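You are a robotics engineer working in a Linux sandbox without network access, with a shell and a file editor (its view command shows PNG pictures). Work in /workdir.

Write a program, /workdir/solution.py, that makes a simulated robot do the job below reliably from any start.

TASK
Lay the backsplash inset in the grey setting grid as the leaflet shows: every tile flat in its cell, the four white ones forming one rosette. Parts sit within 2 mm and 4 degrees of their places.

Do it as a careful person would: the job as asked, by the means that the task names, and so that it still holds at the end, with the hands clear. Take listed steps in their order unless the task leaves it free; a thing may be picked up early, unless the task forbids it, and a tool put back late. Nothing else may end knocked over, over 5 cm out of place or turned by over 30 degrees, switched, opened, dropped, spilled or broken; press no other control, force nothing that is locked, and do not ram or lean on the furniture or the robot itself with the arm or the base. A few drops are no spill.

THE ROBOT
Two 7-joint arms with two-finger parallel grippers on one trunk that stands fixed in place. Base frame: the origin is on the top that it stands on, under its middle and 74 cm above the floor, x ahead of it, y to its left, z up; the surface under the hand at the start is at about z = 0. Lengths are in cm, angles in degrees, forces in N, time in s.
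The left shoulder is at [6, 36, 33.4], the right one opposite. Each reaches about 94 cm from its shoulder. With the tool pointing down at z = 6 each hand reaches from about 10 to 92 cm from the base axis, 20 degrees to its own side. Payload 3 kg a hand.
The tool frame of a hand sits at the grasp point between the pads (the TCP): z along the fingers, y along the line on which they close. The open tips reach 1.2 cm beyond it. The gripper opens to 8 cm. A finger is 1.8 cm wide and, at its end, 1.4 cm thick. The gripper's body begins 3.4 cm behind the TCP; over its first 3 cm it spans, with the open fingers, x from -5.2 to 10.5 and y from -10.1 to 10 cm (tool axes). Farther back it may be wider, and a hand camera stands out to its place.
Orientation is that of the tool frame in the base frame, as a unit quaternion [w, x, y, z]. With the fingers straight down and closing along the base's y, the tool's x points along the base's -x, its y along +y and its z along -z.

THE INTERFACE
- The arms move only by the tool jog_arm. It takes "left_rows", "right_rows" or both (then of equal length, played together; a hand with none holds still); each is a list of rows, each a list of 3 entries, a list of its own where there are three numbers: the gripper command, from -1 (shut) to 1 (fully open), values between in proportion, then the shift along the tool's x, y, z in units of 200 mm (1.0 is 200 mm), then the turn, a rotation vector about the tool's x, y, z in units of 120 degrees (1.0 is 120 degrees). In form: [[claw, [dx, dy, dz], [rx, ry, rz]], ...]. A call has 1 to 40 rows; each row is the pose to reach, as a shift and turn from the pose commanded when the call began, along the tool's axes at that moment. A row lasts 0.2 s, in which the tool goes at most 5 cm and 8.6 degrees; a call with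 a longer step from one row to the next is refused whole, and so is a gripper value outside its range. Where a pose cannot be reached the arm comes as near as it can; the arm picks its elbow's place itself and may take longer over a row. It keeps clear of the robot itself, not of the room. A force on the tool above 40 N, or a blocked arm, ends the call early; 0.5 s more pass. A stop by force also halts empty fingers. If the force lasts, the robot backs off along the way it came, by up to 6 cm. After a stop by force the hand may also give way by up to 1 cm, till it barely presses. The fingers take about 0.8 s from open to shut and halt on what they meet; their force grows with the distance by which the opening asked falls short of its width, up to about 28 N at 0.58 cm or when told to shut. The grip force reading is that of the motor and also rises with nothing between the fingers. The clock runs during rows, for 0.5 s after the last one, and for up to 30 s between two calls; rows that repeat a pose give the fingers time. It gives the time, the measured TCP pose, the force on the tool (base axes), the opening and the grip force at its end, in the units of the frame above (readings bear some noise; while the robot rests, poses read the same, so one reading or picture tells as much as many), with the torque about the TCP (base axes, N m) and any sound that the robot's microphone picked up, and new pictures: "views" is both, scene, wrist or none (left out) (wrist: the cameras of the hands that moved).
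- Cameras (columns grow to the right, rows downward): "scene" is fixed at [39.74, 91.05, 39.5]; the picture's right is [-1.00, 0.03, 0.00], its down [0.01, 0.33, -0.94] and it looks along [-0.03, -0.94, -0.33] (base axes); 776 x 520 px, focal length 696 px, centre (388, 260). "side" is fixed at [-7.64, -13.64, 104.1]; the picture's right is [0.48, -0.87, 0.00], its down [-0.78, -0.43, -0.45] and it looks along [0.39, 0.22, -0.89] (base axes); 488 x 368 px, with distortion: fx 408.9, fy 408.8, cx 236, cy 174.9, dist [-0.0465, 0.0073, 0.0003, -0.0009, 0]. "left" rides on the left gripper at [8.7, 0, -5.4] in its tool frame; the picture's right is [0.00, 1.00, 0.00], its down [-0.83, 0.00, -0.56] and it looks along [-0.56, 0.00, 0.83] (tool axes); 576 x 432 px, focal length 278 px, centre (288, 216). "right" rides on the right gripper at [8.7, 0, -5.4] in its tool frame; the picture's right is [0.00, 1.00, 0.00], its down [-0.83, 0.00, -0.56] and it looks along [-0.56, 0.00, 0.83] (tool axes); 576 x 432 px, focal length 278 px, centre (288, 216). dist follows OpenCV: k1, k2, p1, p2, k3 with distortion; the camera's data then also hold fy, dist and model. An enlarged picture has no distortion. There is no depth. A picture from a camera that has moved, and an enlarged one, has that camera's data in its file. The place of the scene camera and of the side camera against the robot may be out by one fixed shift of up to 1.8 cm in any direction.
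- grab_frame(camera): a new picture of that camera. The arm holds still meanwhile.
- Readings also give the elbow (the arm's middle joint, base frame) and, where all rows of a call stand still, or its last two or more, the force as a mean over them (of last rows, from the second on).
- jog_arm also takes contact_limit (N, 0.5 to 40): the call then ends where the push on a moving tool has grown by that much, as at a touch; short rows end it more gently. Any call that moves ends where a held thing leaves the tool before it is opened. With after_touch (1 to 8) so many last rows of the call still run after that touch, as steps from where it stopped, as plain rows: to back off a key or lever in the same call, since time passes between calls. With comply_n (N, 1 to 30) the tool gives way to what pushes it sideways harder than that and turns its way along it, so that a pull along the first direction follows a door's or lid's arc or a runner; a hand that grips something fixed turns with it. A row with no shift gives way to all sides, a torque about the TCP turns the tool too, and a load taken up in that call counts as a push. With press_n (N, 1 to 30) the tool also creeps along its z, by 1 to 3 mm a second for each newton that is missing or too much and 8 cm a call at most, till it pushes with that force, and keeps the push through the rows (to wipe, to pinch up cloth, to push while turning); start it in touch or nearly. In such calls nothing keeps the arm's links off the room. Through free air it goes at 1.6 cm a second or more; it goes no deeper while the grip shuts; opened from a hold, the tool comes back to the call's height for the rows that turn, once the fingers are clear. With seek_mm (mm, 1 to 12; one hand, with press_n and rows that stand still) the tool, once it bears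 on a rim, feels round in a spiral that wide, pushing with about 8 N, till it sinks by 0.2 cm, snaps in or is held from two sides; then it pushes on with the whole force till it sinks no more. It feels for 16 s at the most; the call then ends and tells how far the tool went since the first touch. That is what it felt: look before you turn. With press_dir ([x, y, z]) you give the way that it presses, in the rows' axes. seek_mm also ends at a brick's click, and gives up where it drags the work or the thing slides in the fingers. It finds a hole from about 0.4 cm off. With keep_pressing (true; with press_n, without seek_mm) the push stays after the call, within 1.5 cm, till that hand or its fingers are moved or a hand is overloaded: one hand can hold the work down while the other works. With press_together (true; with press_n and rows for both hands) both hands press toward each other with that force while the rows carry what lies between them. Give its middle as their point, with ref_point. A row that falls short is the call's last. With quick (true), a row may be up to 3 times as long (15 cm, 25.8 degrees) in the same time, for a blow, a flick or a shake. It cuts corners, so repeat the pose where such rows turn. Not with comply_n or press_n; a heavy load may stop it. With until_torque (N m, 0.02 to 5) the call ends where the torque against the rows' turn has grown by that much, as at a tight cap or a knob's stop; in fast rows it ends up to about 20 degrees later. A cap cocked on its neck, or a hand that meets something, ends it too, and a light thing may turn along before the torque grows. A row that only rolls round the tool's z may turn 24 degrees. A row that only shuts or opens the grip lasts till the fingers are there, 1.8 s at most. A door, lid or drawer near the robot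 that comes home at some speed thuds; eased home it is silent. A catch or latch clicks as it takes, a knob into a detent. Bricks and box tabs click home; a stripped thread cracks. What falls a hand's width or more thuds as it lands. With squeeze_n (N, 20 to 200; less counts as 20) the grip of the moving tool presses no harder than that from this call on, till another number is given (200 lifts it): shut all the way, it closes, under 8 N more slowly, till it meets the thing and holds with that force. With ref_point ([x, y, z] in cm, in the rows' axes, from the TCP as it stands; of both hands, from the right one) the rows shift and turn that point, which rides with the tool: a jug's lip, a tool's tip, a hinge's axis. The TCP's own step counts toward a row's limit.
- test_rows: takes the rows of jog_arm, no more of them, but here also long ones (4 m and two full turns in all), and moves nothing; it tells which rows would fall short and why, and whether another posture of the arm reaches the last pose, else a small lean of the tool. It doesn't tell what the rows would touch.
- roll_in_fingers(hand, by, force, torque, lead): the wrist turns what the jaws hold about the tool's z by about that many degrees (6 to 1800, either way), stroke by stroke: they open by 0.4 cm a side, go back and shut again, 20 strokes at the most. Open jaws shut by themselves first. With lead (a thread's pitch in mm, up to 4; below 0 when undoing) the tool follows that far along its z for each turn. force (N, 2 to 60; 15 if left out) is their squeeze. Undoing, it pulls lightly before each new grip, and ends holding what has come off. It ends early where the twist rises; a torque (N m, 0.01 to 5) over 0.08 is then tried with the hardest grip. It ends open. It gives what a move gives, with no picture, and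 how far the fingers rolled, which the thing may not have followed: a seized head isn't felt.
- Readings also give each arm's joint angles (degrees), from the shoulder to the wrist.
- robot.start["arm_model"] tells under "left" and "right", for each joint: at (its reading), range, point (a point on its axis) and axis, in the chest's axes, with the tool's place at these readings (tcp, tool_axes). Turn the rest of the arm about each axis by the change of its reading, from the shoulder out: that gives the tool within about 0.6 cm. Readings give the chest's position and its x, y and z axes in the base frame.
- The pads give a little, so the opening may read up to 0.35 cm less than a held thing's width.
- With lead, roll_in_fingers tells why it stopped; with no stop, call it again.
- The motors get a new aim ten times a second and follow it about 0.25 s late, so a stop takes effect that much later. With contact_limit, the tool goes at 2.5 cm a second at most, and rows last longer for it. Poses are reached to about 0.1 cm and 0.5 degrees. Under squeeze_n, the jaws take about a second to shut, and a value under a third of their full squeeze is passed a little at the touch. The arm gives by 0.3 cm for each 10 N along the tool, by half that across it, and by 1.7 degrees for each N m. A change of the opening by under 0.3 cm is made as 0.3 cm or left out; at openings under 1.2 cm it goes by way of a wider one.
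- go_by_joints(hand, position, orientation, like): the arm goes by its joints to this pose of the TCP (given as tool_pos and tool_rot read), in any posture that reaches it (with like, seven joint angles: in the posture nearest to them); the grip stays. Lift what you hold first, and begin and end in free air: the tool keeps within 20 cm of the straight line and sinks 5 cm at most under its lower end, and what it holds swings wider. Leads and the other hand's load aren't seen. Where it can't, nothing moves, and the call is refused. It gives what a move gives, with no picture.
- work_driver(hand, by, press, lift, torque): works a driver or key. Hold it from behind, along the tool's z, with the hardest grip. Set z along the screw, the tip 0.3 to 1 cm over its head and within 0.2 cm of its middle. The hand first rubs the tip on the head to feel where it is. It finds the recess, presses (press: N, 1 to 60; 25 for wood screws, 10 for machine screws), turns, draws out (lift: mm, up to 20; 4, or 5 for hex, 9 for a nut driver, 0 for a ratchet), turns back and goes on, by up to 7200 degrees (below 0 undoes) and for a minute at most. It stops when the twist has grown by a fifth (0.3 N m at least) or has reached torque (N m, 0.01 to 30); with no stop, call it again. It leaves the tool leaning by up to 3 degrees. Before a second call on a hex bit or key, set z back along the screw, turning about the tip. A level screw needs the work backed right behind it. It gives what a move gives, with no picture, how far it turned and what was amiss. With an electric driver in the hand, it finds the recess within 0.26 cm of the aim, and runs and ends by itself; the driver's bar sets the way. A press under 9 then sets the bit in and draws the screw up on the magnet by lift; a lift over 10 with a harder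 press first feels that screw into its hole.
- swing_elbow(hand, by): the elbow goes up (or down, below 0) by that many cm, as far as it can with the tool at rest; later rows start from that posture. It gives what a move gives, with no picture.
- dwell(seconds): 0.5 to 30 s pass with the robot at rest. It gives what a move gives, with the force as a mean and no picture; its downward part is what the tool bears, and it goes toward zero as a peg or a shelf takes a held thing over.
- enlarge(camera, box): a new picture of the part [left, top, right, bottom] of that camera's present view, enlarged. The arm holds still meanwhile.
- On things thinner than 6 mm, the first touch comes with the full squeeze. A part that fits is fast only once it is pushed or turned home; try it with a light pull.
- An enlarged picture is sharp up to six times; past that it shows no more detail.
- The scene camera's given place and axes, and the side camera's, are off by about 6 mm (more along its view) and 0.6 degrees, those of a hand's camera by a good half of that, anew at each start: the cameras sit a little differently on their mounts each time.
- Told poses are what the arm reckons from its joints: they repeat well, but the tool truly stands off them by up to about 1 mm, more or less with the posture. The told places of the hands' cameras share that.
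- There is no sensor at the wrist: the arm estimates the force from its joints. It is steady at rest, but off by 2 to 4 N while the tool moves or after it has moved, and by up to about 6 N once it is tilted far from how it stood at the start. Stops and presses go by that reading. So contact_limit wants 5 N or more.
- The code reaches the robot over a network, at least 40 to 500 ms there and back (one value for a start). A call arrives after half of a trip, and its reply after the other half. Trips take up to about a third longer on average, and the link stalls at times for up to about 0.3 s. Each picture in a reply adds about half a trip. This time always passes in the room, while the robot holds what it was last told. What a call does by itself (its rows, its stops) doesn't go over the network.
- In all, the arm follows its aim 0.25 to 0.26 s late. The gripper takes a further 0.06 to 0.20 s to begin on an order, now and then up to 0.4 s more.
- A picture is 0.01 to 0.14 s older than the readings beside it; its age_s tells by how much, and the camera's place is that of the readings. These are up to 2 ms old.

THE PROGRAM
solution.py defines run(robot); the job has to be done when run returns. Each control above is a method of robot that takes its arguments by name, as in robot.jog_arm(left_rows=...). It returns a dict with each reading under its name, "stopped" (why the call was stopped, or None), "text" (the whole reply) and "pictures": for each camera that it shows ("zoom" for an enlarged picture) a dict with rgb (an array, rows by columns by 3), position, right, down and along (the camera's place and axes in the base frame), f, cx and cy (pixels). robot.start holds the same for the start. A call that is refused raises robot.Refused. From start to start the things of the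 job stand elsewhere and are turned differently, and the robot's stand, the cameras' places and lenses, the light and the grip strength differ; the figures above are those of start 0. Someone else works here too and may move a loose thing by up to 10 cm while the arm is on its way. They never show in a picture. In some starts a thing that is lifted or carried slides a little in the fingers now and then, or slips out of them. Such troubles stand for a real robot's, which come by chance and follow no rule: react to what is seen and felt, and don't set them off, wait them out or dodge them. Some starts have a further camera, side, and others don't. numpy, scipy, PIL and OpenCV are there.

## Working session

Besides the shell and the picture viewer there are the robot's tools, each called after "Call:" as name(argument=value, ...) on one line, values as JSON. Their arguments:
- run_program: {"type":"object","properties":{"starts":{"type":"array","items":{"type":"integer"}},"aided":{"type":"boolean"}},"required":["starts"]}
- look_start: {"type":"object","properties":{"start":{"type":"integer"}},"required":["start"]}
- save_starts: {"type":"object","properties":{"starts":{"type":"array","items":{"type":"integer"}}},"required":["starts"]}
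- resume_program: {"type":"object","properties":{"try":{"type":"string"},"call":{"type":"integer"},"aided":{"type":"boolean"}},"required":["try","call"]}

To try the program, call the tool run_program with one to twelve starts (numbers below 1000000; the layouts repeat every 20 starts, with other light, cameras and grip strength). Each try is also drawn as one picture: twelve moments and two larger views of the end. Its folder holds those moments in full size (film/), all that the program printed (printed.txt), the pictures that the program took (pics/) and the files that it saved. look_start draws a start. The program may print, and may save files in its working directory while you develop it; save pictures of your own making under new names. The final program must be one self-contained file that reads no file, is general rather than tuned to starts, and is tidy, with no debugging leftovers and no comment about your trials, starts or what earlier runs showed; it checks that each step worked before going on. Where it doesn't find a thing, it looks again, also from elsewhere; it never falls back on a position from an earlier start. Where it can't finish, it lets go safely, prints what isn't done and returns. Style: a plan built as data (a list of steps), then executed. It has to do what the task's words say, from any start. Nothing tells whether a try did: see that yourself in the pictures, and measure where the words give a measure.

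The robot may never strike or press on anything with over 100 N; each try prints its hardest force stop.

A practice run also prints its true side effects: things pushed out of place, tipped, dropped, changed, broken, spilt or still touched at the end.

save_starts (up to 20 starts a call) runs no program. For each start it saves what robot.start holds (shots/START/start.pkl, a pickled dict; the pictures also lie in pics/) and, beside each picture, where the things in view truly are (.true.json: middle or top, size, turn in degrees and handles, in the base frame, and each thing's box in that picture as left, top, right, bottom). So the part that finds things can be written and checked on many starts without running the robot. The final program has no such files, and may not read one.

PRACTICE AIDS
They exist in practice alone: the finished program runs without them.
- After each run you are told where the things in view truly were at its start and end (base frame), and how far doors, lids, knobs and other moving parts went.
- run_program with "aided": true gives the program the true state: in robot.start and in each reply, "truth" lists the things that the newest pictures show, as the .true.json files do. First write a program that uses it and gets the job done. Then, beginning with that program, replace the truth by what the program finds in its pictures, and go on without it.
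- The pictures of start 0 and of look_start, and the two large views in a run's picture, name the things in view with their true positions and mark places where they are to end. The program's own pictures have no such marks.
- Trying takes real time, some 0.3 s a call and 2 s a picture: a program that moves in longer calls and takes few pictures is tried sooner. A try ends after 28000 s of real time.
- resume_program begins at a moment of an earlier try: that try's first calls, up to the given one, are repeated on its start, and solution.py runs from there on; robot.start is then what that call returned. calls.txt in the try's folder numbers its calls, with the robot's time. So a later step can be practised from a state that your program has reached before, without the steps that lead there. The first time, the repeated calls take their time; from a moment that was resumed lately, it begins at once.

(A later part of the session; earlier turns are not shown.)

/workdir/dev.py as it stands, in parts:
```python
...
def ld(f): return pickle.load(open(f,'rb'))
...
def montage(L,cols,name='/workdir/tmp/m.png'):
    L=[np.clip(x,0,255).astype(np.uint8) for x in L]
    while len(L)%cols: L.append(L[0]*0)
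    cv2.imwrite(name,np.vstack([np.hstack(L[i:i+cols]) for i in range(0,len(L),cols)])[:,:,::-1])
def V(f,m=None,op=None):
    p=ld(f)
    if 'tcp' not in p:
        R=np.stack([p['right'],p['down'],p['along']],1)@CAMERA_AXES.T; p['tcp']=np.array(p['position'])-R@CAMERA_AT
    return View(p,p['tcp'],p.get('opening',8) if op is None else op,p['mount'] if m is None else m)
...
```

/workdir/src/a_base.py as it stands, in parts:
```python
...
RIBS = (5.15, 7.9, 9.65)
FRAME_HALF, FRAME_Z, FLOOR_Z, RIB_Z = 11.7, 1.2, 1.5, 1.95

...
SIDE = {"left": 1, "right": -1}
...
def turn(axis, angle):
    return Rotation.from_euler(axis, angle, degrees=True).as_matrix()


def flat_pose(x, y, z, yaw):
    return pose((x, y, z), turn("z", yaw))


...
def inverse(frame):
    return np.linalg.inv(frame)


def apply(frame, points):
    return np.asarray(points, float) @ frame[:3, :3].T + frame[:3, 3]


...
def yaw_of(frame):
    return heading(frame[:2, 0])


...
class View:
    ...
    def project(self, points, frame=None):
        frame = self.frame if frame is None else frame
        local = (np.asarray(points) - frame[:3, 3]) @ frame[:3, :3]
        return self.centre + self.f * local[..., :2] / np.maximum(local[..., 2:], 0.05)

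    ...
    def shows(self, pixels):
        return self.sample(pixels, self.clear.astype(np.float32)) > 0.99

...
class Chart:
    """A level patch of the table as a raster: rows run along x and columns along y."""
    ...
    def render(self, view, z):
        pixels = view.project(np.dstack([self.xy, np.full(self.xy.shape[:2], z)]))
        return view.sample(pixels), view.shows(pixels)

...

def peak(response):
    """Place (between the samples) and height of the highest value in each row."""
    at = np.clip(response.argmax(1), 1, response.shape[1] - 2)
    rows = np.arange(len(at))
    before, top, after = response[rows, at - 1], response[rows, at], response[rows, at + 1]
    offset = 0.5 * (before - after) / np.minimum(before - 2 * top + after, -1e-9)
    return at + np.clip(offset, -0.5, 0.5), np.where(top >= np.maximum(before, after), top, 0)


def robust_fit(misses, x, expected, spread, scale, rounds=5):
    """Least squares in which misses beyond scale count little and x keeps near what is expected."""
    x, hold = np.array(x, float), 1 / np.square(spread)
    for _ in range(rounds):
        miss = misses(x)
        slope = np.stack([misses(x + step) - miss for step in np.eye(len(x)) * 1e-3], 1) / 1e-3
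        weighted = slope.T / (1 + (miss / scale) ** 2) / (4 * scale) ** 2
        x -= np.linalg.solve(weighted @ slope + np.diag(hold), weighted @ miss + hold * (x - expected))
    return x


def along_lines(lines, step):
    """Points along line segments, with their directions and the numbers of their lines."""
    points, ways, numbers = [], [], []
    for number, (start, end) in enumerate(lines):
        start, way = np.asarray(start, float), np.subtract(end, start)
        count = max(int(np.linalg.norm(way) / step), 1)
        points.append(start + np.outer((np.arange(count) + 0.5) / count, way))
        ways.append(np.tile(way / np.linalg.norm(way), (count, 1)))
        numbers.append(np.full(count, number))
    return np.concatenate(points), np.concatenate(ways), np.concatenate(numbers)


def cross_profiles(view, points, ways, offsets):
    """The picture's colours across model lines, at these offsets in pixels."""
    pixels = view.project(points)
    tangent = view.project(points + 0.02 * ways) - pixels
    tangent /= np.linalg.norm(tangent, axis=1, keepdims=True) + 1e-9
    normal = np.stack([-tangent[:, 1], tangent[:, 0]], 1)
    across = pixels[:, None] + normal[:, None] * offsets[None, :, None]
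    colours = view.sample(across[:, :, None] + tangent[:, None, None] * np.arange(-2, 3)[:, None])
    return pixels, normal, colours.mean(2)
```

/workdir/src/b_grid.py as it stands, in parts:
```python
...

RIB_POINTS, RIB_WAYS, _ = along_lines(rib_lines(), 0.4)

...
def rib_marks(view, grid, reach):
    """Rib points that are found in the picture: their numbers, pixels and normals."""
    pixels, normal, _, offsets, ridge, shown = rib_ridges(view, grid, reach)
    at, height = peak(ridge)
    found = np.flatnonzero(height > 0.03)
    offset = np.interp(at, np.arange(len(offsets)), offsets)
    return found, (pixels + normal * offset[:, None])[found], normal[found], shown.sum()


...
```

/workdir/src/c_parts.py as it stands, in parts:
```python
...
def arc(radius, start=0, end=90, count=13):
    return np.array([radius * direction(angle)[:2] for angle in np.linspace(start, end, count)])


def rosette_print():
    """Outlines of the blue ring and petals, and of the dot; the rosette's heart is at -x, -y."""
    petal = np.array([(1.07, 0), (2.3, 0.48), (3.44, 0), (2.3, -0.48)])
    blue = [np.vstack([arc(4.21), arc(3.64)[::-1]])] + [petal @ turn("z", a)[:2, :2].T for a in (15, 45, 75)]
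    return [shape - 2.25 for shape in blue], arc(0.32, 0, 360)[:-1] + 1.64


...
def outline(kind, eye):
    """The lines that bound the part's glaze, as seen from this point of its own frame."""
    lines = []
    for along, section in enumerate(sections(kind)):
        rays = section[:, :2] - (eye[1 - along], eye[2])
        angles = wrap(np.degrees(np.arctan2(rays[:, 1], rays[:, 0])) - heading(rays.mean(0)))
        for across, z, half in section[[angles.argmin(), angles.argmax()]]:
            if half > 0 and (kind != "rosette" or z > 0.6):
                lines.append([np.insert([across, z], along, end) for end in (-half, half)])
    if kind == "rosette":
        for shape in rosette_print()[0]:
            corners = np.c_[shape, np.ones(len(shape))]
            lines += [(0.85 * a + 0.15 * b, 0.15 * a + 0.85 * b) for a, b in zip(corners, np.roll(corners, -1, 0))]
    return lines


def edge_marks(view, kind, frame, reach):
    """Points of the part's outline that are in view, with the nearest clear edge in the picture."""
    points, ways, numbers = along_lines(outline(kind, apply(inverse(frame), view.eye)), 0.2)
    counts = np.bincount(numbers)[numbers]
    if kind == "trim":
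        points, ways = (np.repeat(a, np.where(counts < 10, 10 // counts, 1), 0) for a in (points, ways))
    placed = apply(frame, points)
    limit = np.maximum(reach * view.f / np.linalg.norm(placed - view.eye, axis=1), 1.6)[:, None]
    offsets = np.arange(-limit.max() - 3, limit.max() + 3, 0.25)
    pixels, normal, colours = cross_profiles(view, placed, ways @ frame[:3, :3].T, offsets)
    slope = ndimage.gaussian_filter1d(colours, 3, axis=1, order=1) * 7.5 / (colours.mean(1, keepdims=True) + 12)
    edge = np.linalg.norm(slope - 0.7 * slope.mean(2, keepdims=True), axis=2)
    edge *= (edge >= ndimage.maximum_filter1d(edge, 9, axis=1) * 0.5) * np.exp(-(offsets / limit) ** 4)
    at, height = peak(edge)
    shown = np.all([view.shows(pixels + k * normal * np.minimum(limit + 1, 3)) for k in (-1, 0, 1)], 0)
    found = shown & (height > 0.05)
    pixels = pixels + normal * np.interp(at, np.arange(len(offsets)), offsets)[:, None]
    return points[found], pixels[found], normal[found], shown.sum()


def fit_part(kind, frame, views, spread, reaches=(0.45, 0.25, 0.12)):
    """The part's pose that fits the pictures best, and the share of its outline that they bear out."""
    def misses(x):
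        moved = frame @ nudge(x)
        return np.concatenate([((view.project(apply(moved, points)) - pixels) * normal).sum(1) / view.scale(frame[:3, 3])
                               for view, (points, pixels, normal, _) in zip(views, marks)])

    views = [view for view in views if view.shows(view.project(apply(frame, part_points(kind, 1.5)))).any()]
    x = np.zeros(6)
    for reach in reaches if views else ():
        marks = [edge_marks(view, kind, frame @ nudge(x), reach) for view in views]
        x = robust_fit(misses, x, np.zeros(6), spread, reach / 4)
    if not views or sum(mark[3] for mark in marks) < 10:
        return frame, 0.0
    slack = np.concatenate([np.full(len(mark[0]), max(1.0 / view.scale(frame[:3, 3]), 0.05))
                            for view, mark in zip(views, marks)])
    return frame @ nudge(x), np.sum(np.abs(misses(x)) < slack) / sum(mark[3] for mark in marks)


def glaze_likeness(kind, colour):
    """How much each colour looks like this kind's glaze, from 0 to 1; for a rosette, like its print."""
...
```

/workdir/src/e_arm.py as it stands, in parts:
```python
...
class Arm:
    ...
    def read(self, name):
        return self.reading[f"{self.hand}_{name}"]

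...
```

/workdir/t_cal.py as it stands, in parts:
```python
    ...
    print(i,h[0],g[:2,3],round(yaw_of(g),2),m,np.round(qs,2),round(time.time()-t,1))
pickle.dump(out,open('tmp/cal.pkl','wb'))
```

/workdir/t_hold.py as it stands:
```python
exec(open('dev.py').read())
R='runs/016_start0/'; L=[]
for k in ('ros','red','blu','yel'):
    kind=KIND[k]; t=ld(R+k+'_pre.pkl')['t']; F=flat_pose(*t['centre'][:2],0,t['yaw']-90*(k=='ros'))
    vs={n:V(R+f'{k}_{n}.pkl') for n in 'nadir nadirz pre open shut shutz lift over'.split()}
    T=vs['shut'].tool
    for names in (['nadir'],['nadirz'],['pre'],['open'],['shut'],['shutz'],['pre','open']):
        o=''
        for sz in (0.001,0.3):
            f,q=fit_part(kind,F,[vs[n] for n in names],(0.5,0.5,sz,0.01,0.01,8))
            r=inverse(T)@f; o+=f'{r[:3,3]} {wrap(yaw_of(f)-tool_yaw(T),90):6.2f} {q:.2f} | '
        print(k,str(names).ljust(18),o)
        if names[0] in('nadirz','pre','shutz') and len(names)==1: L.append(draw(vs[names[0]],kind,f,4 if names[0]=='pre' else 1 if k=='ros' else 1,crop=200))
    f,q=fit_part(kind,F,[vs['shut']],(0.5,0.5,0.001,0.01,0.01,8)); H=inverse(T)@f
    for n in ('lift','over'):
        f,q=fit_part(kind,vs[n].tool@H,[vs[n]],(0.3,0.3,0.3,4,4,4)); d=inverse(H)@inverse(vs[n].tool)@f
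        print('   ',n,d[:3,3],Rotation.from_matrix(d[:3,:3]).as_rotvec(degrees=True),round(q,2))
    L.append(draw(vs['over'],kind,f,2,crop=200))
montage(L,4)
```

View /workdir/tmp/m.png

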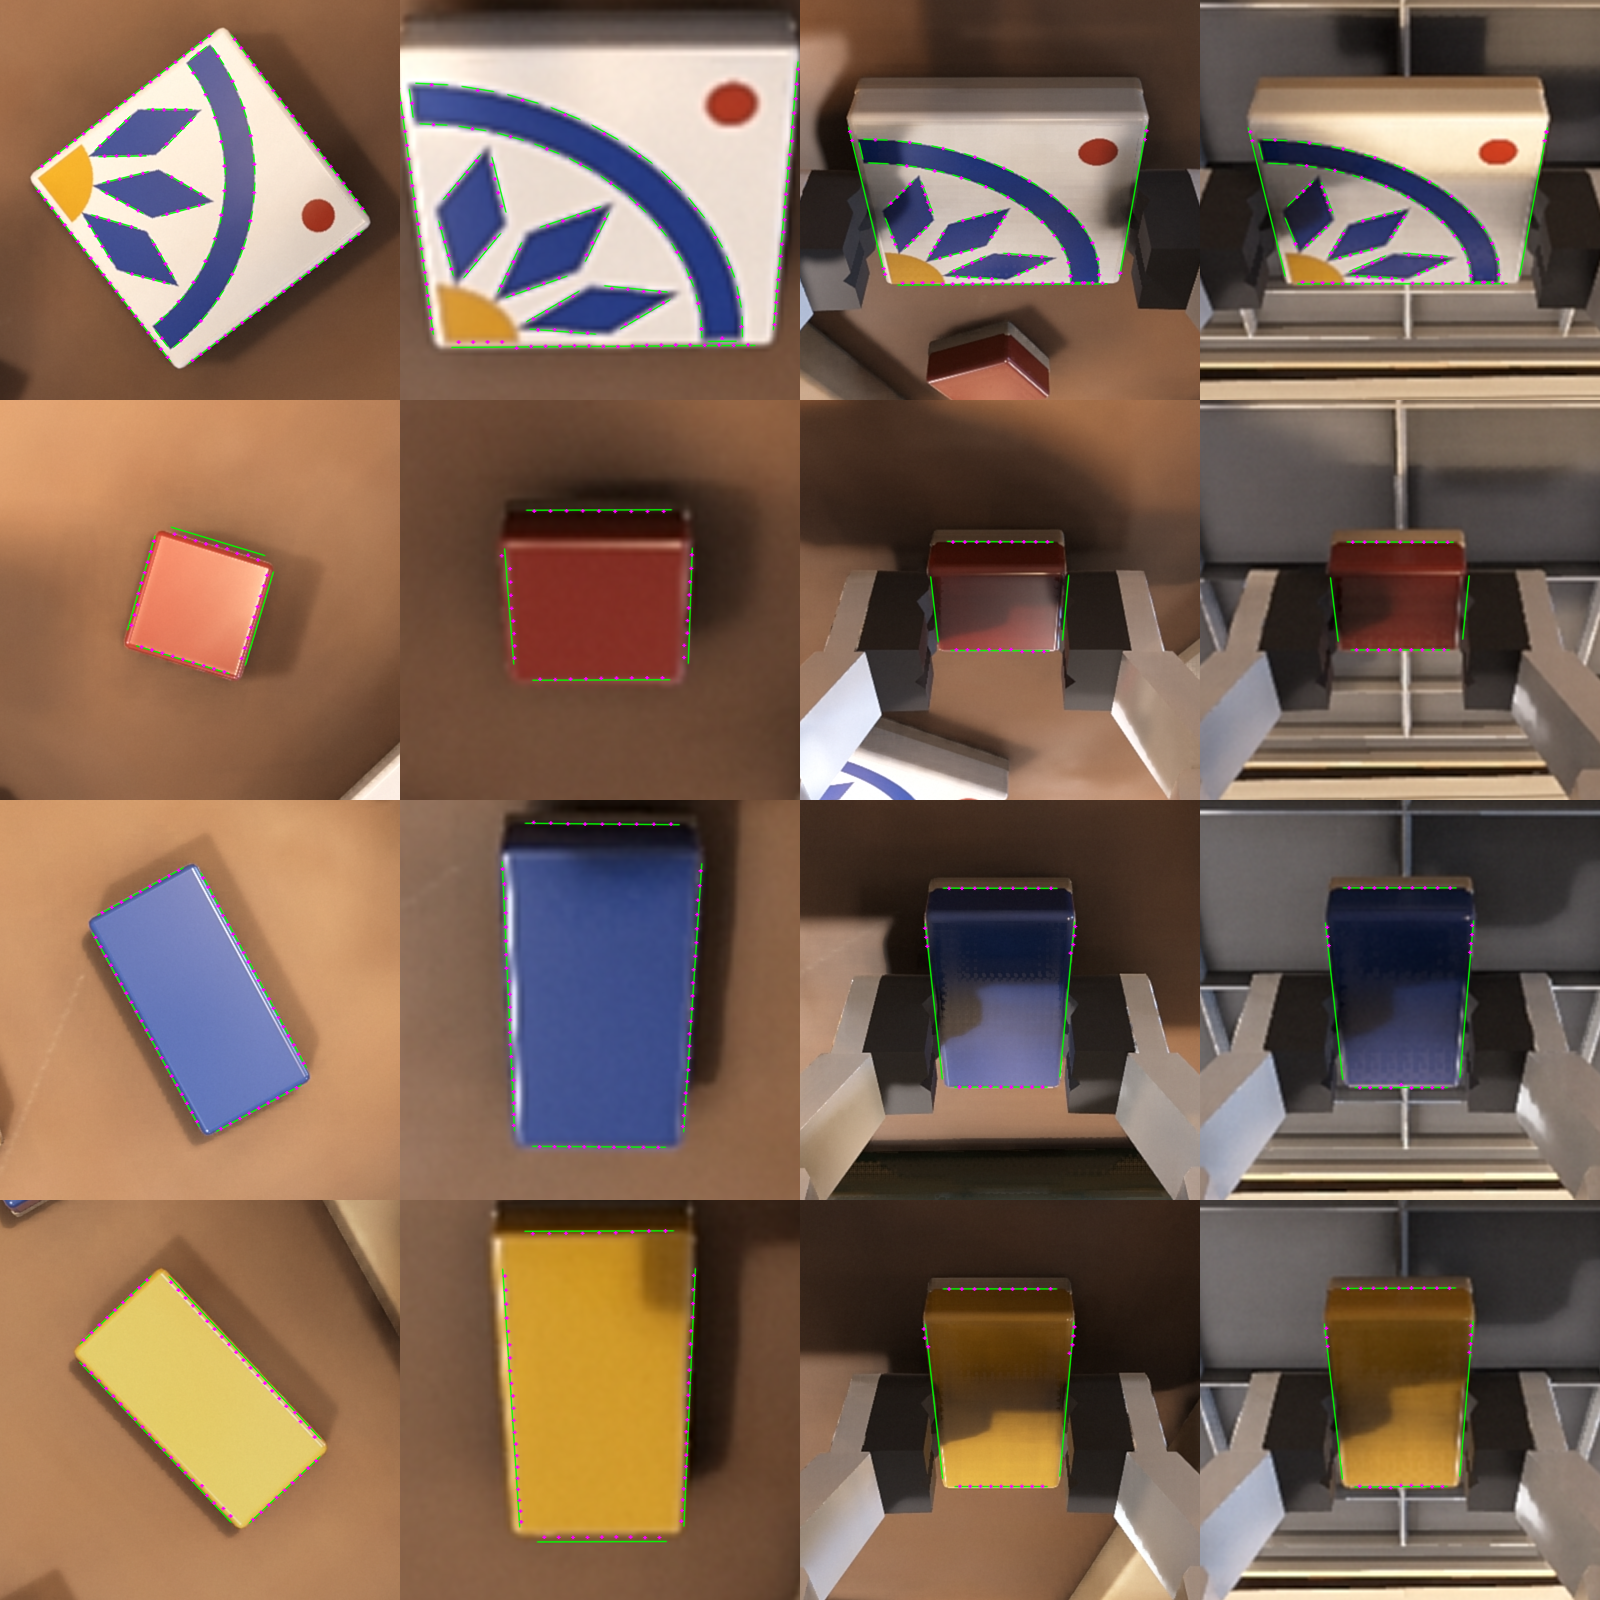

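```bash
cd /workdir && python - <<'EOF'
s=open('src/c_parts.py').read()
a=s.index("def edge_marks("); b=s.index("def fit_part(")
s=s[:a]+'''def edge_marks(view, kind, frame, reach):
    """Points of the part's outline that are in view, with the edge that the picture has near each."""
    points, ways = along_lines(outline(kind, apply(inverse(frame), view.eye)), 0.2, 8 if kind == "trim" else 1)
    placed, ways = apply(frame, points), ways @ frame[:3, :3].T
    inward = np.cross(apply(frame, (0, 0, 0.7)) - placed, ways)
    ways *= np.sign((inward * (placed - view.eye)).sum(1, keepdims=True))
    scale = view.f / np.linalg.norm(placed - view.eye, axis=1, keepdims=True)
    limit = np.maximum(reach * scale, 1.6)
    offsets = np.arange(-limit.max() - 4, limit.max() + 6, 0.25)
    pixels, normal, colours = cross_profiles(view, placed, ways, offsets)
    slope = ndimage.gaussian_filter1d(colours, 3, axis=1, order=1) * 7.5 / (colours.mean(1, keepdims=True) + 12)
    edge = np.linalg.norm(slope - 0.7 * slope.mean(2, keepdims=True), axis=2)
    merit = edge * (edge == ndimage.maximum_filter1d(edge, 5, axis=1))
    if kind != "rosette":
        span = int(np.clip(0.15 * np.median(scale), 2, 10) * 4)
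        further = np.roll(ndimage.maximum_filter1d(merit, span, axis=1), -span // 2 - 1, 1)
        gleam = (points[:, 2:] > 0.6) & (further > np.maximum(0.35 * merit, 0.08))
        glaze = np.roll(ndimage.uniform_filter1d(glaze_likeness(kind, colours), 8, axis=1), -12, 1)
        merit = merit * np.where(gleam, 0.3, 1) * (1 - 0.8 * glaze)
    at, height = peak(edge, (merit * np.exp(-(offsets / limit) ** 4)).argmax(1))
    offset = np.interp(at, np.arange(len(offsets)), offsets)[:, None]
    shown = np.all([view.shows(pixels + k * normal * np.minimum(limit + 1, 3)) for k in (-1, 0, 1)], 0)
    found = shown & (height > 0.05)
    return points[found], (pixels + normal * offset)[found], normal[found], shown.sum()


'''+s[b:]
s=s.replace("[(1.07, 0), (2.3, 0.48), (3.44, 0), (2.3, -0.48)]","[(1.06, 0), (2.29, 0.48), (3.42, 0), (2.29, -0.48)]").replace("arc(4.21), arc(3.64)","arc(4.19), arc(3.62)")
s=s.replace('''    """Outlines of the blue ring and petals, and of the dot; the rosette's heart is at -x, -y."""''','''    """Outlines of the blue ring and petals on a white tile; the rosette's heart is at -x, -y."""''')
s=s.replace("    return [shape - 2.25 for shape in blue], arc(0.32, 0, 360)[:-1] + 1.64","    return [shape - 2.24 for shape in blue]").replace("rosette_print()[0]","rosette_print()")
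open('src/c_parts.py','w').write(s)
s=open('src/a_base.py').read()
a=s.index("def peak("); b=s.index("def robust_fit(")
s=s[:a]+'''def peak(response, at):
    """Place (between the samples) and height of the peak at this sample of each row."""
    at = np.clip(at, 1, response.shape[1] - 2)
    rows = np.arange(len(at))
    before, top, after = response[rows, at - 1], response[rows, at], response[rows, at + 1]
    offset = 0.5 * (before - after) / np.minimum(before - 2 * top + after, -1e-9)
    return at + np.clip(offset, -0.5, 0.5), np.where(top >= np.maximum(before, after), top, 0)


'''+s[b:]
a=s.index("def along_lines("); b=s.index("def cross_profiles(")
s=s[:a]+'''def along_lines(lines, step, least=1):
    """Points along line segments, with their directions."""
    points, ways = [], []
    for start, end in lines:
        way = np.subtract(end, start)
        count = max(int(np.linalg.norm(way) / step), least)
        points.append(start + np.outer((np.arange(count) + 0.5) / count, way))
        ways.append(np.tile(way / np.linalg.norm(way), (count, 1)))
    return np.concatenate(points), np.concatenate(ways)


'''+s[b:]
open('src/a_base.py','w').write(s)
s=open('src/b_grid.py').read()
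s=s.replace("RIB_POINTS, RIB_WAYS, _ =","RIB_POINTS, RIB_WAYS =").replace("peak(ridge)","peak(ridge, ridge.argmax(1))")
open('src/b_grid.py','w').write(s)
EOF
python - <<'EOF'
exec(open('/workdir/dev.py').read())
v=V('/workdir/runs/016_start0/blu_pre.pkl'); F=flat_pose(33.3,-18.1,0,-1)
p,px,n,_=edge_marks(v,'blue',F,0.2); print(((px-v.project(apply(F,(0,0,.7))))*n).sum(1)[::6])
EOF
python t_hold.py | cut -c1-110
```

```text
[22.249 22.827 22.915 23.022 22.9   22.845 22.793 46.847 46.406 34.342]
ros ['nadir']          [ 0.014 -0.043  1.665]   0.42 1.00 | [ 0.014 -0.041  1.597]   0.42 1.00 | 
ros ['nadirz']         [ 0.015 -0.05   1.665]   0.49 1.00 | [ 0.015 -0.05   1.7  ]   0.49 1.00 | 
ros ['pre']            [-0.012 -0.076  1.664]   0.45 0.97 | [-0.013 -0.076  1.666]   0.45 0.97 | 
ros ['open']           [ 0.014 -0.071  1.665]   0.53 0.99 | [-0.057 -0.069  1.716]   0.43 1.00 | 
ros ['shut']           [ 0.006 -0.001  1.665]   0.22 0.98 | [-0.039 -0.001  1.698]   0.21 0.98 | 
ros ['shutz']          [ 0.006 -0.     1.665]   0.33 0.98 | [-0.034  0.     1.694]   0.25 1.00 | 
ros ['pre', 'open']    [-0.001 -0.074  1.665]   0.47 0.96 | [-0.042 -0.073  1.705]   0.44 0.98 | 
    lift [ 0.007 -0.019 -0.015] [ 0.462 -0.273 -0.007] 1.0
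    over [ 0.006 -0.018 -0.015] [ 0.492 -0.266  0.018] 1.0
red ['nadir']          [-0.075 -0.084  1.669]  -0.63 0.69 | [-0.075 -0.084  1.727]  -0.52 0.67 | 
red ['nadirz']         [-0.037  0.     1.669]   0.36 1.00 | [-0.038 -0.002  1.76 ]   0.35 1.00 | 
red ['pre']            [ 0.001 -0.025  1.669]  -0.10 0.69 | [-0.055 -0.029  1.768]  -0.27 0.78 | 
red ['open']           [-0.028  0.009  1.669]   0.14 1.00 | [-0.121  0.015  1.752]   0.13 0.94 | 
red ['shut']           [-0.026  0.046  1.669]   0.01 0.94 | [0.037 0.045 1.615]   0.19 0.94 | 
red ['shutz']          [-0.013  0.046  1.669]   0.38 1.00 | [-0.005  0.046  1.662]   0.38 1.00 | 
red ['pre', 'open']    [-0.012 -0.008  1.669]   0.26 0.72 | [-0.022 -0.006  1.683]   0.27 0.75 | 
    lift [ 0.    -0.005  0.002] [ 0.152 -0.058  0.027] 0.78
    over [ 0.     0.009 -0.041] [-0.868 -0.035  0.009] 1.0
blu ['nadir']          [ 0.106 -0.003  1.71 ]  -0.41 1.00 | [ 0.108 -0.003  1.793]  -0.39 1.00 | 
blu ['nadirz']         [ 0.112 -0.004  1.71 ]  -0.37 1.00 | [ 0.115 -0.003  1.849]  -0.38 1.00 | 
blu ['pre']            [0.153 0.011 1.71 ]  -0.50 1.00 | [0.077 0.012 1.835]  -0.52 1.00 | 
blu ['open']           [0.116 0.009 1.71 ]  -0.31 1.00 | [0.101 0.009 1.724]  -0.37 1.00 | 
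blu ['shut']           [ 0.112 -0.001  1.71 ]  -0.01 1.00 | [ 0.109 -0.001  1.712]  -0.04 1.00 | 
blu ['shutz']          [ 0.122 -0.01   1.71 ]  -0.03 1.00 | [ 0.108 -0.009  1.724]  -0.02 1.00 | 
blu ['pre', 'open']    [0.135 0.01  1.71 ]  -0.38 1.00 | [0.126 0.01  1.722]  -0.42 1.00 | 
    lift [ 0.05  -0.013 -0.021] [ 0.05  -0.655 -0.017] 1.0
    over [ 0.043 -0.013 -0.018] [-0.05  -0.53  -0.129] 1.0
yel ['nadir']          [ 0.089 -0.016  1.674]   0.04 1.00 | [ 0.093 -0.016  1.778]   0.04 1.00 | 
yel ['nadirz']         [ 0.096 -0.014  1.674]  -0.12 1.00 | [ 0.098 -0.014  1.741]  -0.14 1.00 | 
yel ['pre']            [ 0.108 -0.025  1.674]  -0.21 0.85 | [ 0.076 -0.026  1.747]  -0.24 0.88 | 
yel ['open']           [ 0.116 -0.019  1.674]   0.07 0.97 | [ 0.108 -0.018  1.682]   0.06 0.98 | 
yel ['shut']           [ 0.118 -0.004  1.674]   0.11 1.00 | [ 0.044 -0.004  1.757]  -0.14 0.92 | 
yel ['shutz']          [ 0.112 -0.005  1.674]   0.12 1.00 | [ 0.118 -0.006  1.668]   0.12 1.00 | 
yel ['pre', 'open']    [ 0.112 -0.022  1.674]  -0.05 0.91 | [ 0.102 -0.022  1.689]  -0.07 0.91 | 
    lift [-0.002  0.014 -0.023] [ 0.032  0.753 -0.11 ] 0.96
    over [ 0.041  0.001 -0.029] [-0.171 -0.143 -0.045] 1.0
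```

```bash
cd /workdir && python - <<'EOF'
exec(open('dev.py').read())
cal=ld('tmp/cal.pkl'); L=[]
for i in range(0,20):
    ch=Chart((52,0),np.array((11,42)),0.15); v=V(f'data/{i}/right_leaf.pkl',cal[i,'right'][1])
    c,s=ch.render(v,0); c=(c*(0.4+0.6*s[...,None]))[::-1,::-1].astype(np.uint8).copy()
    cv2.putText(c,str(i),(3,15),0,0.6,(255,255,0),2); L.append(c)
montage(L,3)
EOF
```

```text
(no output)
```

View /workdir/tmp/m.png

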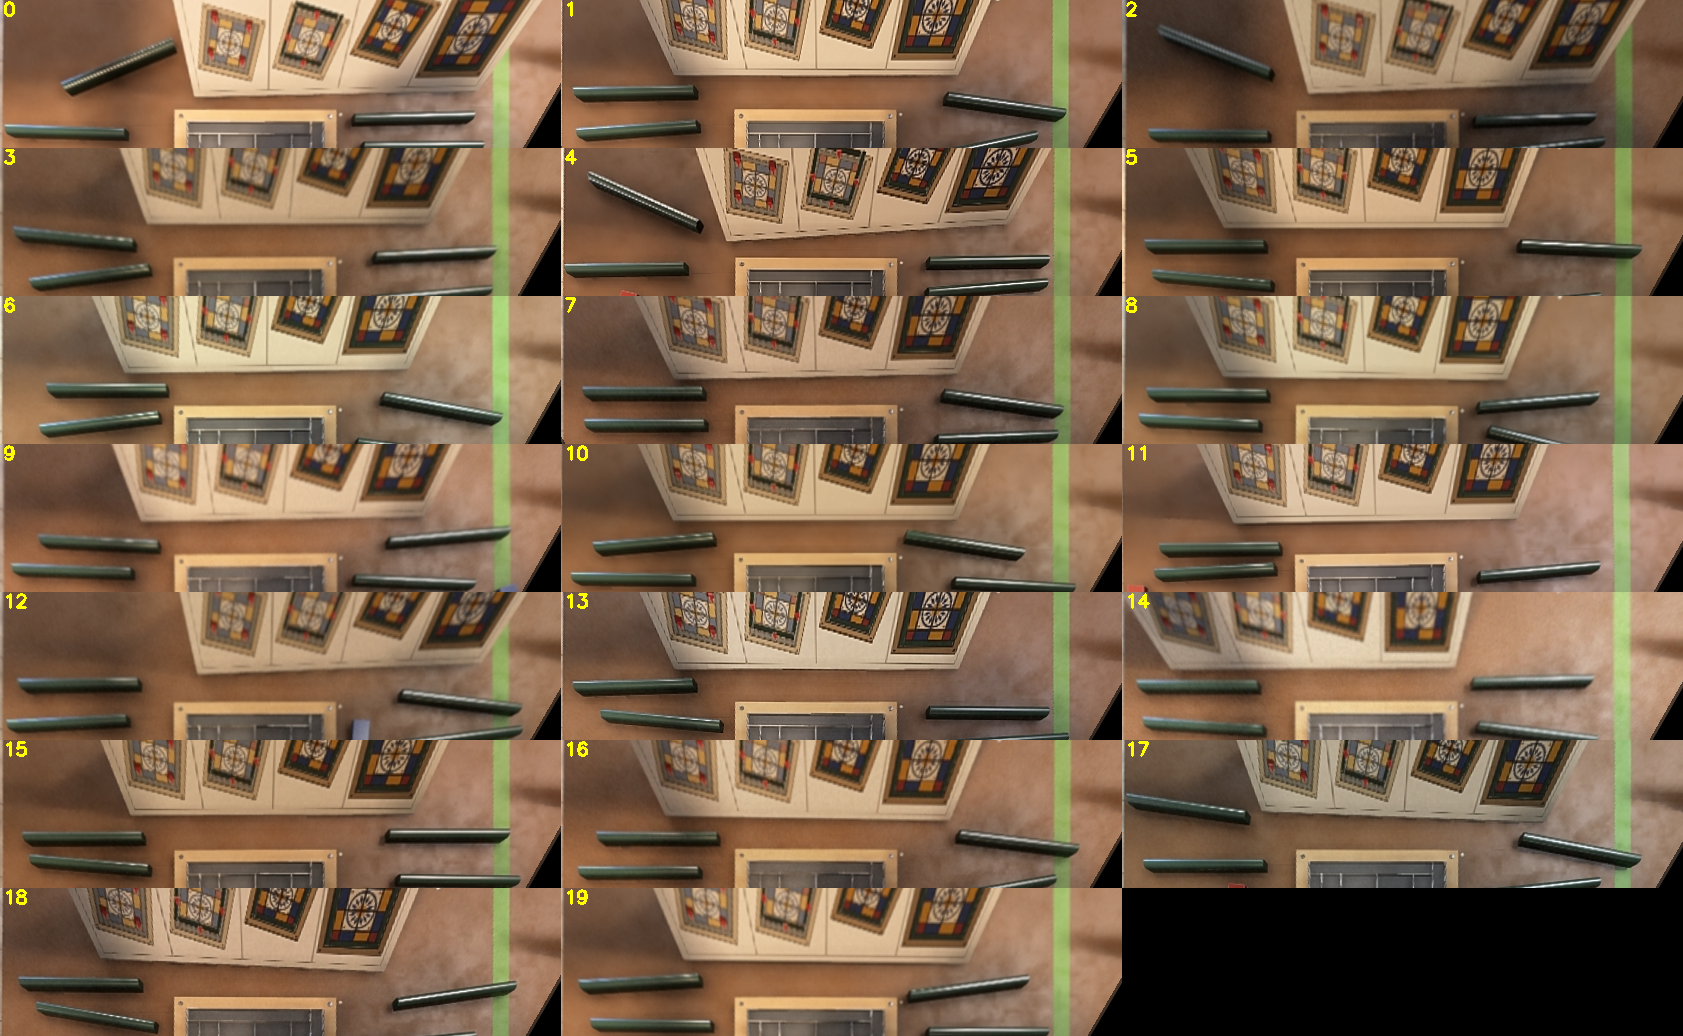

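```bash
cd /workdir && python - <<'EOF'
exec(open('dev.py').read())
cal=ld('tmp/cal.pkl'); L=[]
for i in range(0,20):
    ch=Chart((33,-36),np.array((27,20)),0.16); v=V(f'data/{i}/left_side.pkl',cal[i,'left'][1]); v2=V(f'data/{i}/left_trim.pkl',cal[i,'left'][1])
    c,s=ch.render(v,0); c2,s2=ch.render(v2,0); c=np.where((s&(ch.xy[...,0]<40))[...,None],c,np.where(s2[...,None],c2,c*0.4))[::-1,::-1].astype(np.uint8).copy()
    for y in (-40,-45): cv2.line(c,(int((-16-y)/0.16),0),(int((-16-y)/0.16),400),(0,255,255),1)
    cv2.putText(c,str(i),(3,15),0,0.6,(255,255,0),2); L.append(c)
montage(L,7)
EOF
```

```text
(no output)
```

View /workdir/tmp/m.png

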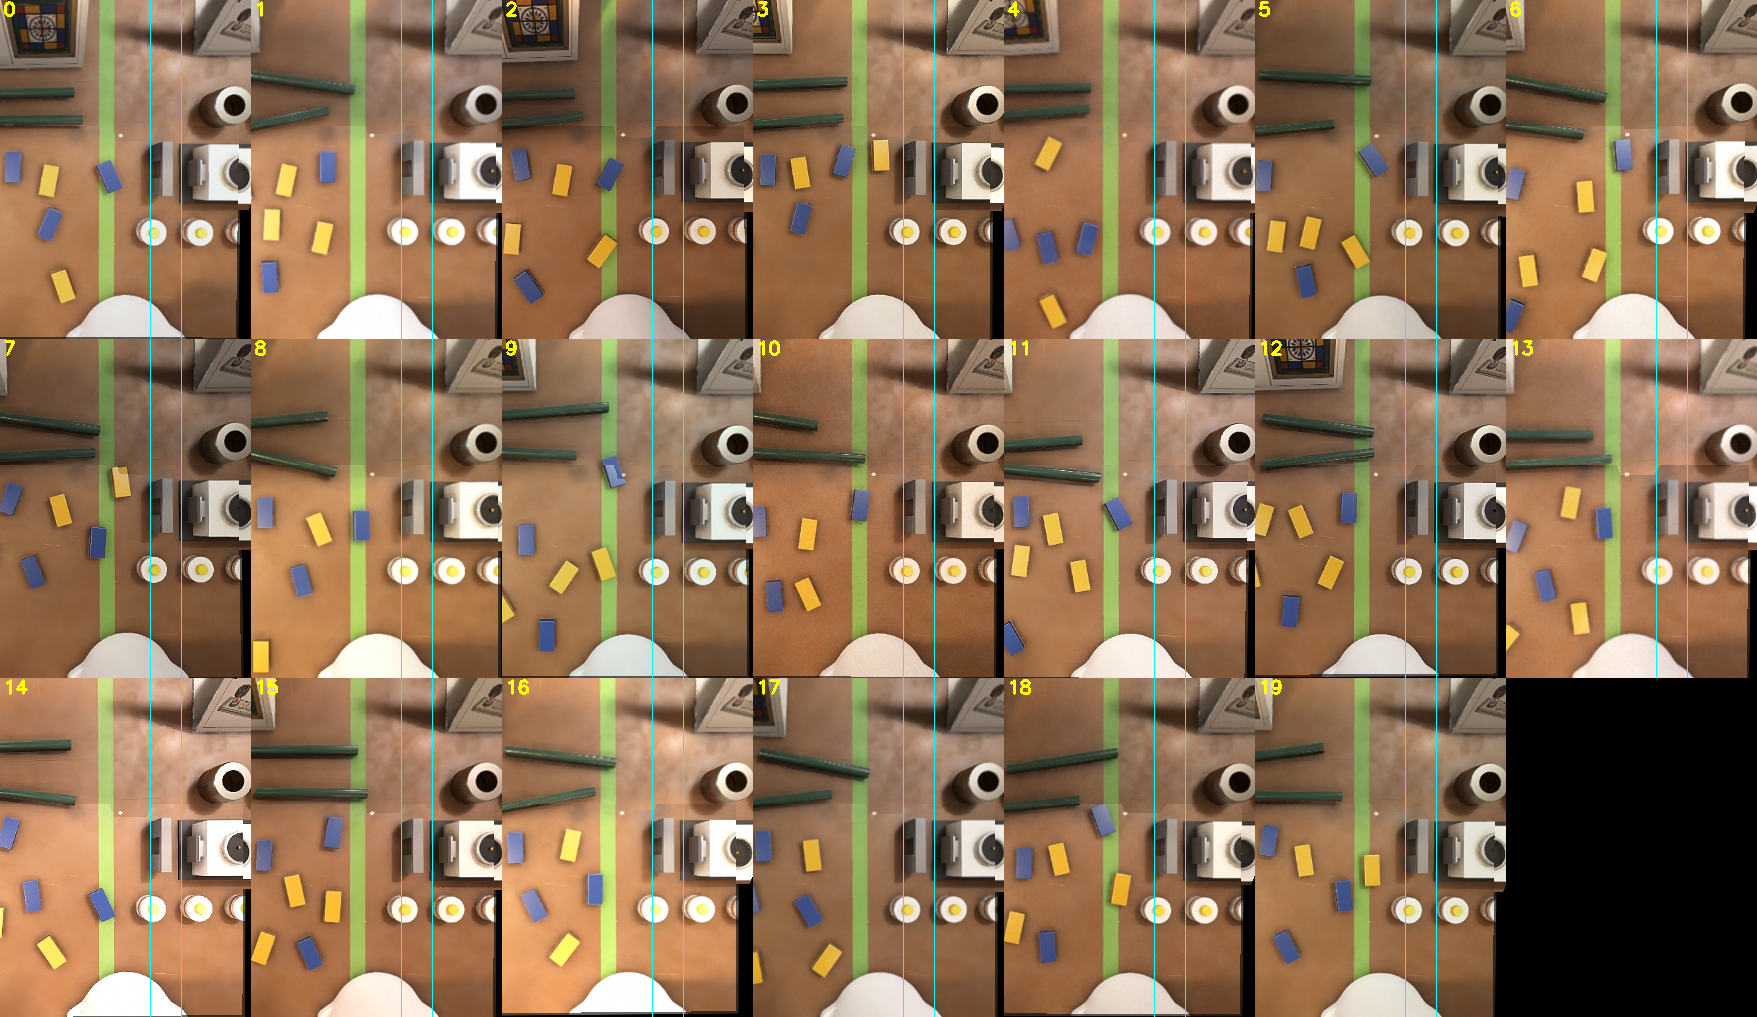

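```bash
cd /workdir && python - <<'EOF'
exec(open('dev.py').read())
cal=ld('tmp/cal.pkl'); L=[]
i=0
vs=[V(f'data/{i}/{n}.pkl',cal[i,n.split('_')[0]][1]) for n in ('left_side','left_trim','right_leaf','left_leaf')]
for z in (2,3,4,5,6,7):
    ch=Chart((33,-46),np.array((16,10)),0.07)
    c=[ch.render(v,z)[0].mean(2) for v in vs[:2]]
    c=np.dstack([c[0],c[1],c[1]])[::-1,::-1].astype(np.uint8).copy()
    for y in (-40,-45): cv2.line(c,(int((-36-y)/0.07),0),(int((-36-y)/0.07),500),(255,255,0),1)
    cv2.putText(c,str(z),(3,15),0,0.6,(255,255,0),2); L.append(c)
montage(L,6)
EOF
```

```text
(no output)
```

View /workdir/tmp/m.png

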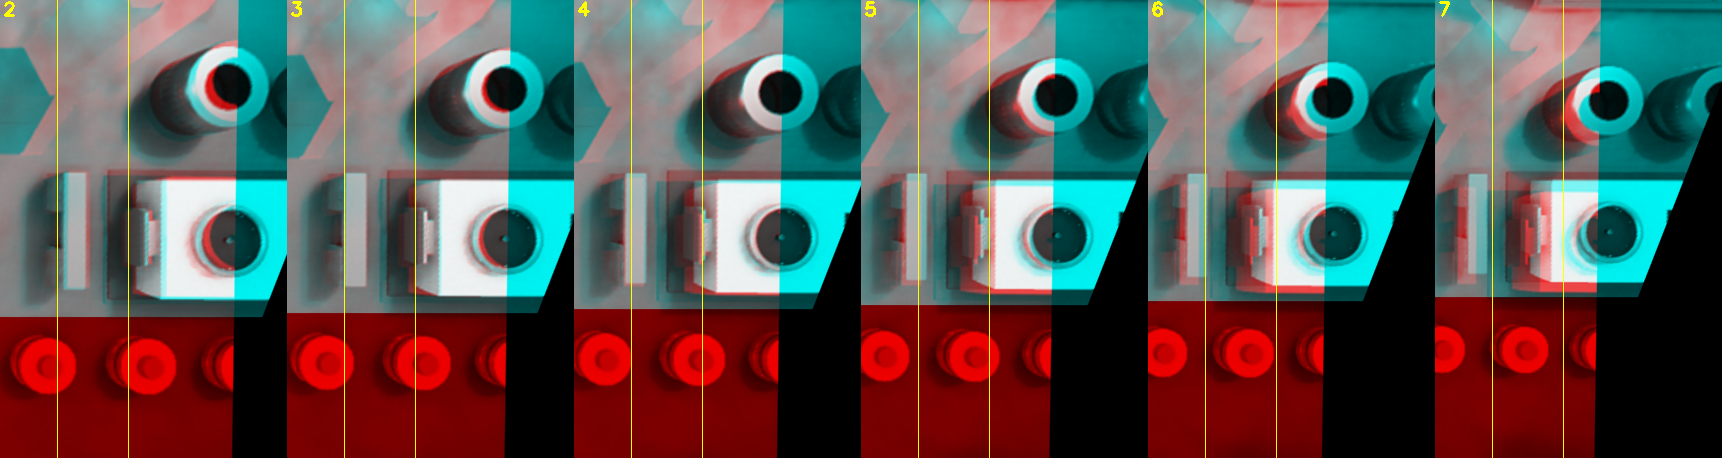

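```bash
cd /workdir && cat > src/d_leaflet.py <<'EOF'

# ---------------------------------------------------------------- the leaflet's stand

def paperness(colour):
    red, green, blue = np.moveaxis(np.log(colour + 8), -1, 0)
    return green + 1.5 * (green - red)


def spot_leaflet(views):
    """The pose of the middle of the leaflet's lower edge, x pointing away from the robot; or None."""
    chart = Chart((56, 0), np.array((16, 50)), 0.2)
    renders = [chart.render(view, 0) for view in views]
    count = sum(shown.astype(int) for _, shown in renders)
    paper = sum(paperness(colour) * shown for colour, shown in renders) / np.maximum(count, 1)
    paper = np.where(count > 0, paper, np.median(paper[count > 0])).astype(np.float32)
    span = np.arange(-130, 131) * chart.step
    best = (0.15, None)
    for yaw in np.arange(-20, 20.1, 0.5):
        ahead, aside = np.moveaxis(np.stack(np.meshgrid(span[70:-70], span, indexing="ij"), -1) @ turn("z", yaw)[:2, :2], -1, 0)
        beyond = np.abs(aside) - LEAFLET_WIDTH / 2
        inside = (beyond < 0) & (ahead > 0) & (ahead < 1)
        outside = ((beyond < 0) & (ahead < 0) & (ahead > -1)) | ((beyond > 0) & (beyond < 3) & (ahead > 0) & (ahead < 1))
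        score = cv2.filter2D(paper, -1, inside / inside.sum() - outside / outside.sum())
        score[chart.xy[..., 0] < 46.5] = 0
        at = np.unravel_index(score.argmax(), score.shape)
        if score[at] > best[0]:
            best = (score[at], flat_pose(*chart.xy[at], 0, yaw))
    return best[1]
EOF
sed -i 's/^FRAME_HALF, /LEAFLET_WIDTH, LEAFLET_SLOPE = 42.3, 55.0\nFRAME_HALF, /' src/a_base.py
cat > t_leaf.py <<'EOF'
exec(open('dev.py').read())
cal=ld('tmp/cal.pkl'); L=[]; out={}
for i in range(20):
    vs=[V(f'data/{i}/{h}_{n}.pkl',cal[i,h][1]) for h in SIDE for n in ('leaf','top','trim','side')]
    t=time.time(); F=spot_leaflet([vs[0],vs[2],vs[6]]); t=time.time()-t; out[i]=F
    def lines(x):
        f=F@flat_pose(x[0],x[1],x[5],x[2]); w=x[3]/2; up=np.array([np.cos(np.radians(x[4])),0,np.sin(np.radians(x[4]))])
        return along_lines([apply(f,l) for l in ([(0,-w,0),(0,w,0)],[(0,w,0),np.r_[0,w,0]+up*20],[(0,-w,0),np.r_[0,-w,0]+up*20])],99,30)
    x=np.array([0,0,0,42.3,55,0.1])
    for reach in (8,4,2):
        P,W=lines(x); M=[]
        for v in vs:
            off=np.arange(-reach-3,reach+3,0.25); px,n,c=cross_profiles(v,P,W,off)
            e=np.abs(ndimage.gaussian_filter1d(paperness(c),3,axis=1,order=1))*7.5*(np.abs(off)<reach); at,hh=peak(e,e.argmax(1))
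            ok=(hh>0.08)&v.shows(px); M.append((ok,(px+n*np.interp(at,np.arange(len(off)),off)[:,None])[ok],n[ok]))
        mis=lambda x:np.concatenate([((v.project(lines(x)[0][ok])-px)*n).sum(1) for v,(ok,px,n) in zip(vs,M)])
        x=robust_fit(mis,x,np.array([0,0,0,42.3,55,0.1]),(2,2,2,2,10,1),reach/4)
    print(i,F[:2,3],round(yaw_of(F),1),x,np.mean(np.abs(mis(x))<1).round(2),round(t,1))
pickle.dump(out,open('tmp/leaf.pkl','wb'))
EOF
python t_leaf.py
```

```text
0 [49.  -7.4] 1.0 [ 0.267 -0.688  0.398 42.529 56.497 -0.501] 0.79 0.5
1 [51.8  3.8] 0.0 [-0.359 -0.091  0.192 42.141 59.717  0.434] 0.94 0.5
2 [49.8 -6.8] 2.0 [ 0.307 -0.022  0.22  42.497 57.702 -0.409] 0.75 0.5
3 [51.8 -1. ] 0.0 [-0.032  0.185 -0.179 42.298 51.842 -0.128] 0.79 0.6
4 [50.4 -3.6] 3.5 [-0.1   -0.135  0.307 42.463 51.835  0.11 ] 0.78 0.5
5 [51.2  5.6] 0.0 [-0.297 -0.138 -0.164 42.201 60.604  0.287] 0.97 0.5
6 [51.8  2.4] 0.0 [-0.045  0.282  0.802 42.104 51.213  0.037] 0.81 0.5
7 [51.  4.] 1.0 [-0.301 -0.121 -0.134 42.074 60.623  0.394] 0.89 0.5
8 [50.6  5.6] 0.0 [-0.167  0.003 -0.298 42.034 59.848  0.369] 0.84 0.6
9 [51.8 -0.2] 0.0 [-0.189 -0.033  0.338 42.278 60.1    0.289] 0.83 0.5
10 [51.6  4. ] 0.0 [-0.283 -0.1    0.01  42.247 59.88   0.339] 0.93 0.5
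11 [51.6  4. ] 0.0 [-0.236 -0.01   0.165 42.301 58.599  0.238] 0.71 0.5
12 [51.6 -7.6] 1.5 [-0.039 -0.546  0.605 41.167 59.736  0.024] 0.8 0.5
13 [51.4  3.8] 0.0 [-0.219  0.001 -0.088 42.116 59.753  0.408] 0.92 0.5
14 [51.6 13.6] 0.0 [-0.268  0.115  0.343 41.876 54.133  0.327] 0.74 0.5
15 [52.   1.4] 0.0 [ 0.048  0.35   0.115 42.186 53.314 -0.249] 0.75 0.5
16 [51.2  5.2] 0.0 [-0.28  -0.047 -0.721 41.853 58.879  0.501] 0.87 0.5
17 [51.6  0.2] -2.0 [-0.211  0.146 -0.109 42.101 50.022  0.224] 0.72 0.5
18 [51.4  5.6] -2.5 [-0.271  0.046  0.026 42.075 59.357  0.472] 0.98 0.5
19 [52.2  2.4] 0.0 [-0.192  0.418 -0.543 42.09  51.914  0.013] 0.8 0.5
```

```bash
cd /workdir && sed -i 's/LEAFLET_WIDTH, LEAFLET_SLOPE = 42.3, 55.0/LEAFLET_WIDTH, LEAFLET_SLOPE = 42.1, 60.0/' src/a_base.py && python - <<'EOF'
exec(open('dev.py').read())
cal=ld('tmp/cal.pkl'); L=[]
for i,n,c in ((0,'right_side',(12,32)),(0,'right_base',(12,32)),(0,'right_base',(8,6)),(0,'left_side',(12,-32)),(0,'left_base',(12,-32)),(0,'left_base',(8,-6))):
    v=V(f'data/{i}/{n}.pkl',cal[i,n.split('_')[0]][1])
    ch=Chart(c,14,0.05); img=ch.render(v,0)[0].astype(np.uint8).copy()
    def P(p): q=(np.array(p)-ch.origin)/ch.step; return (int(q[1]),int(q[0]))
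    for b,rs in (((6,36),(8,9,10.7)),((6,-36),(8,9,10.7)),((0,0),(4,5,6))):
        for r in rs: cv2.circle(img,P(b),int(r/0.05),(0,255,255),1)
    cv2.line(img,P((-10,42)),P((60,42)),(255,0,255),1)
    L.append(img[::-1,::-1])
montage(L,3)
EOF
```

```text
(no output)
```

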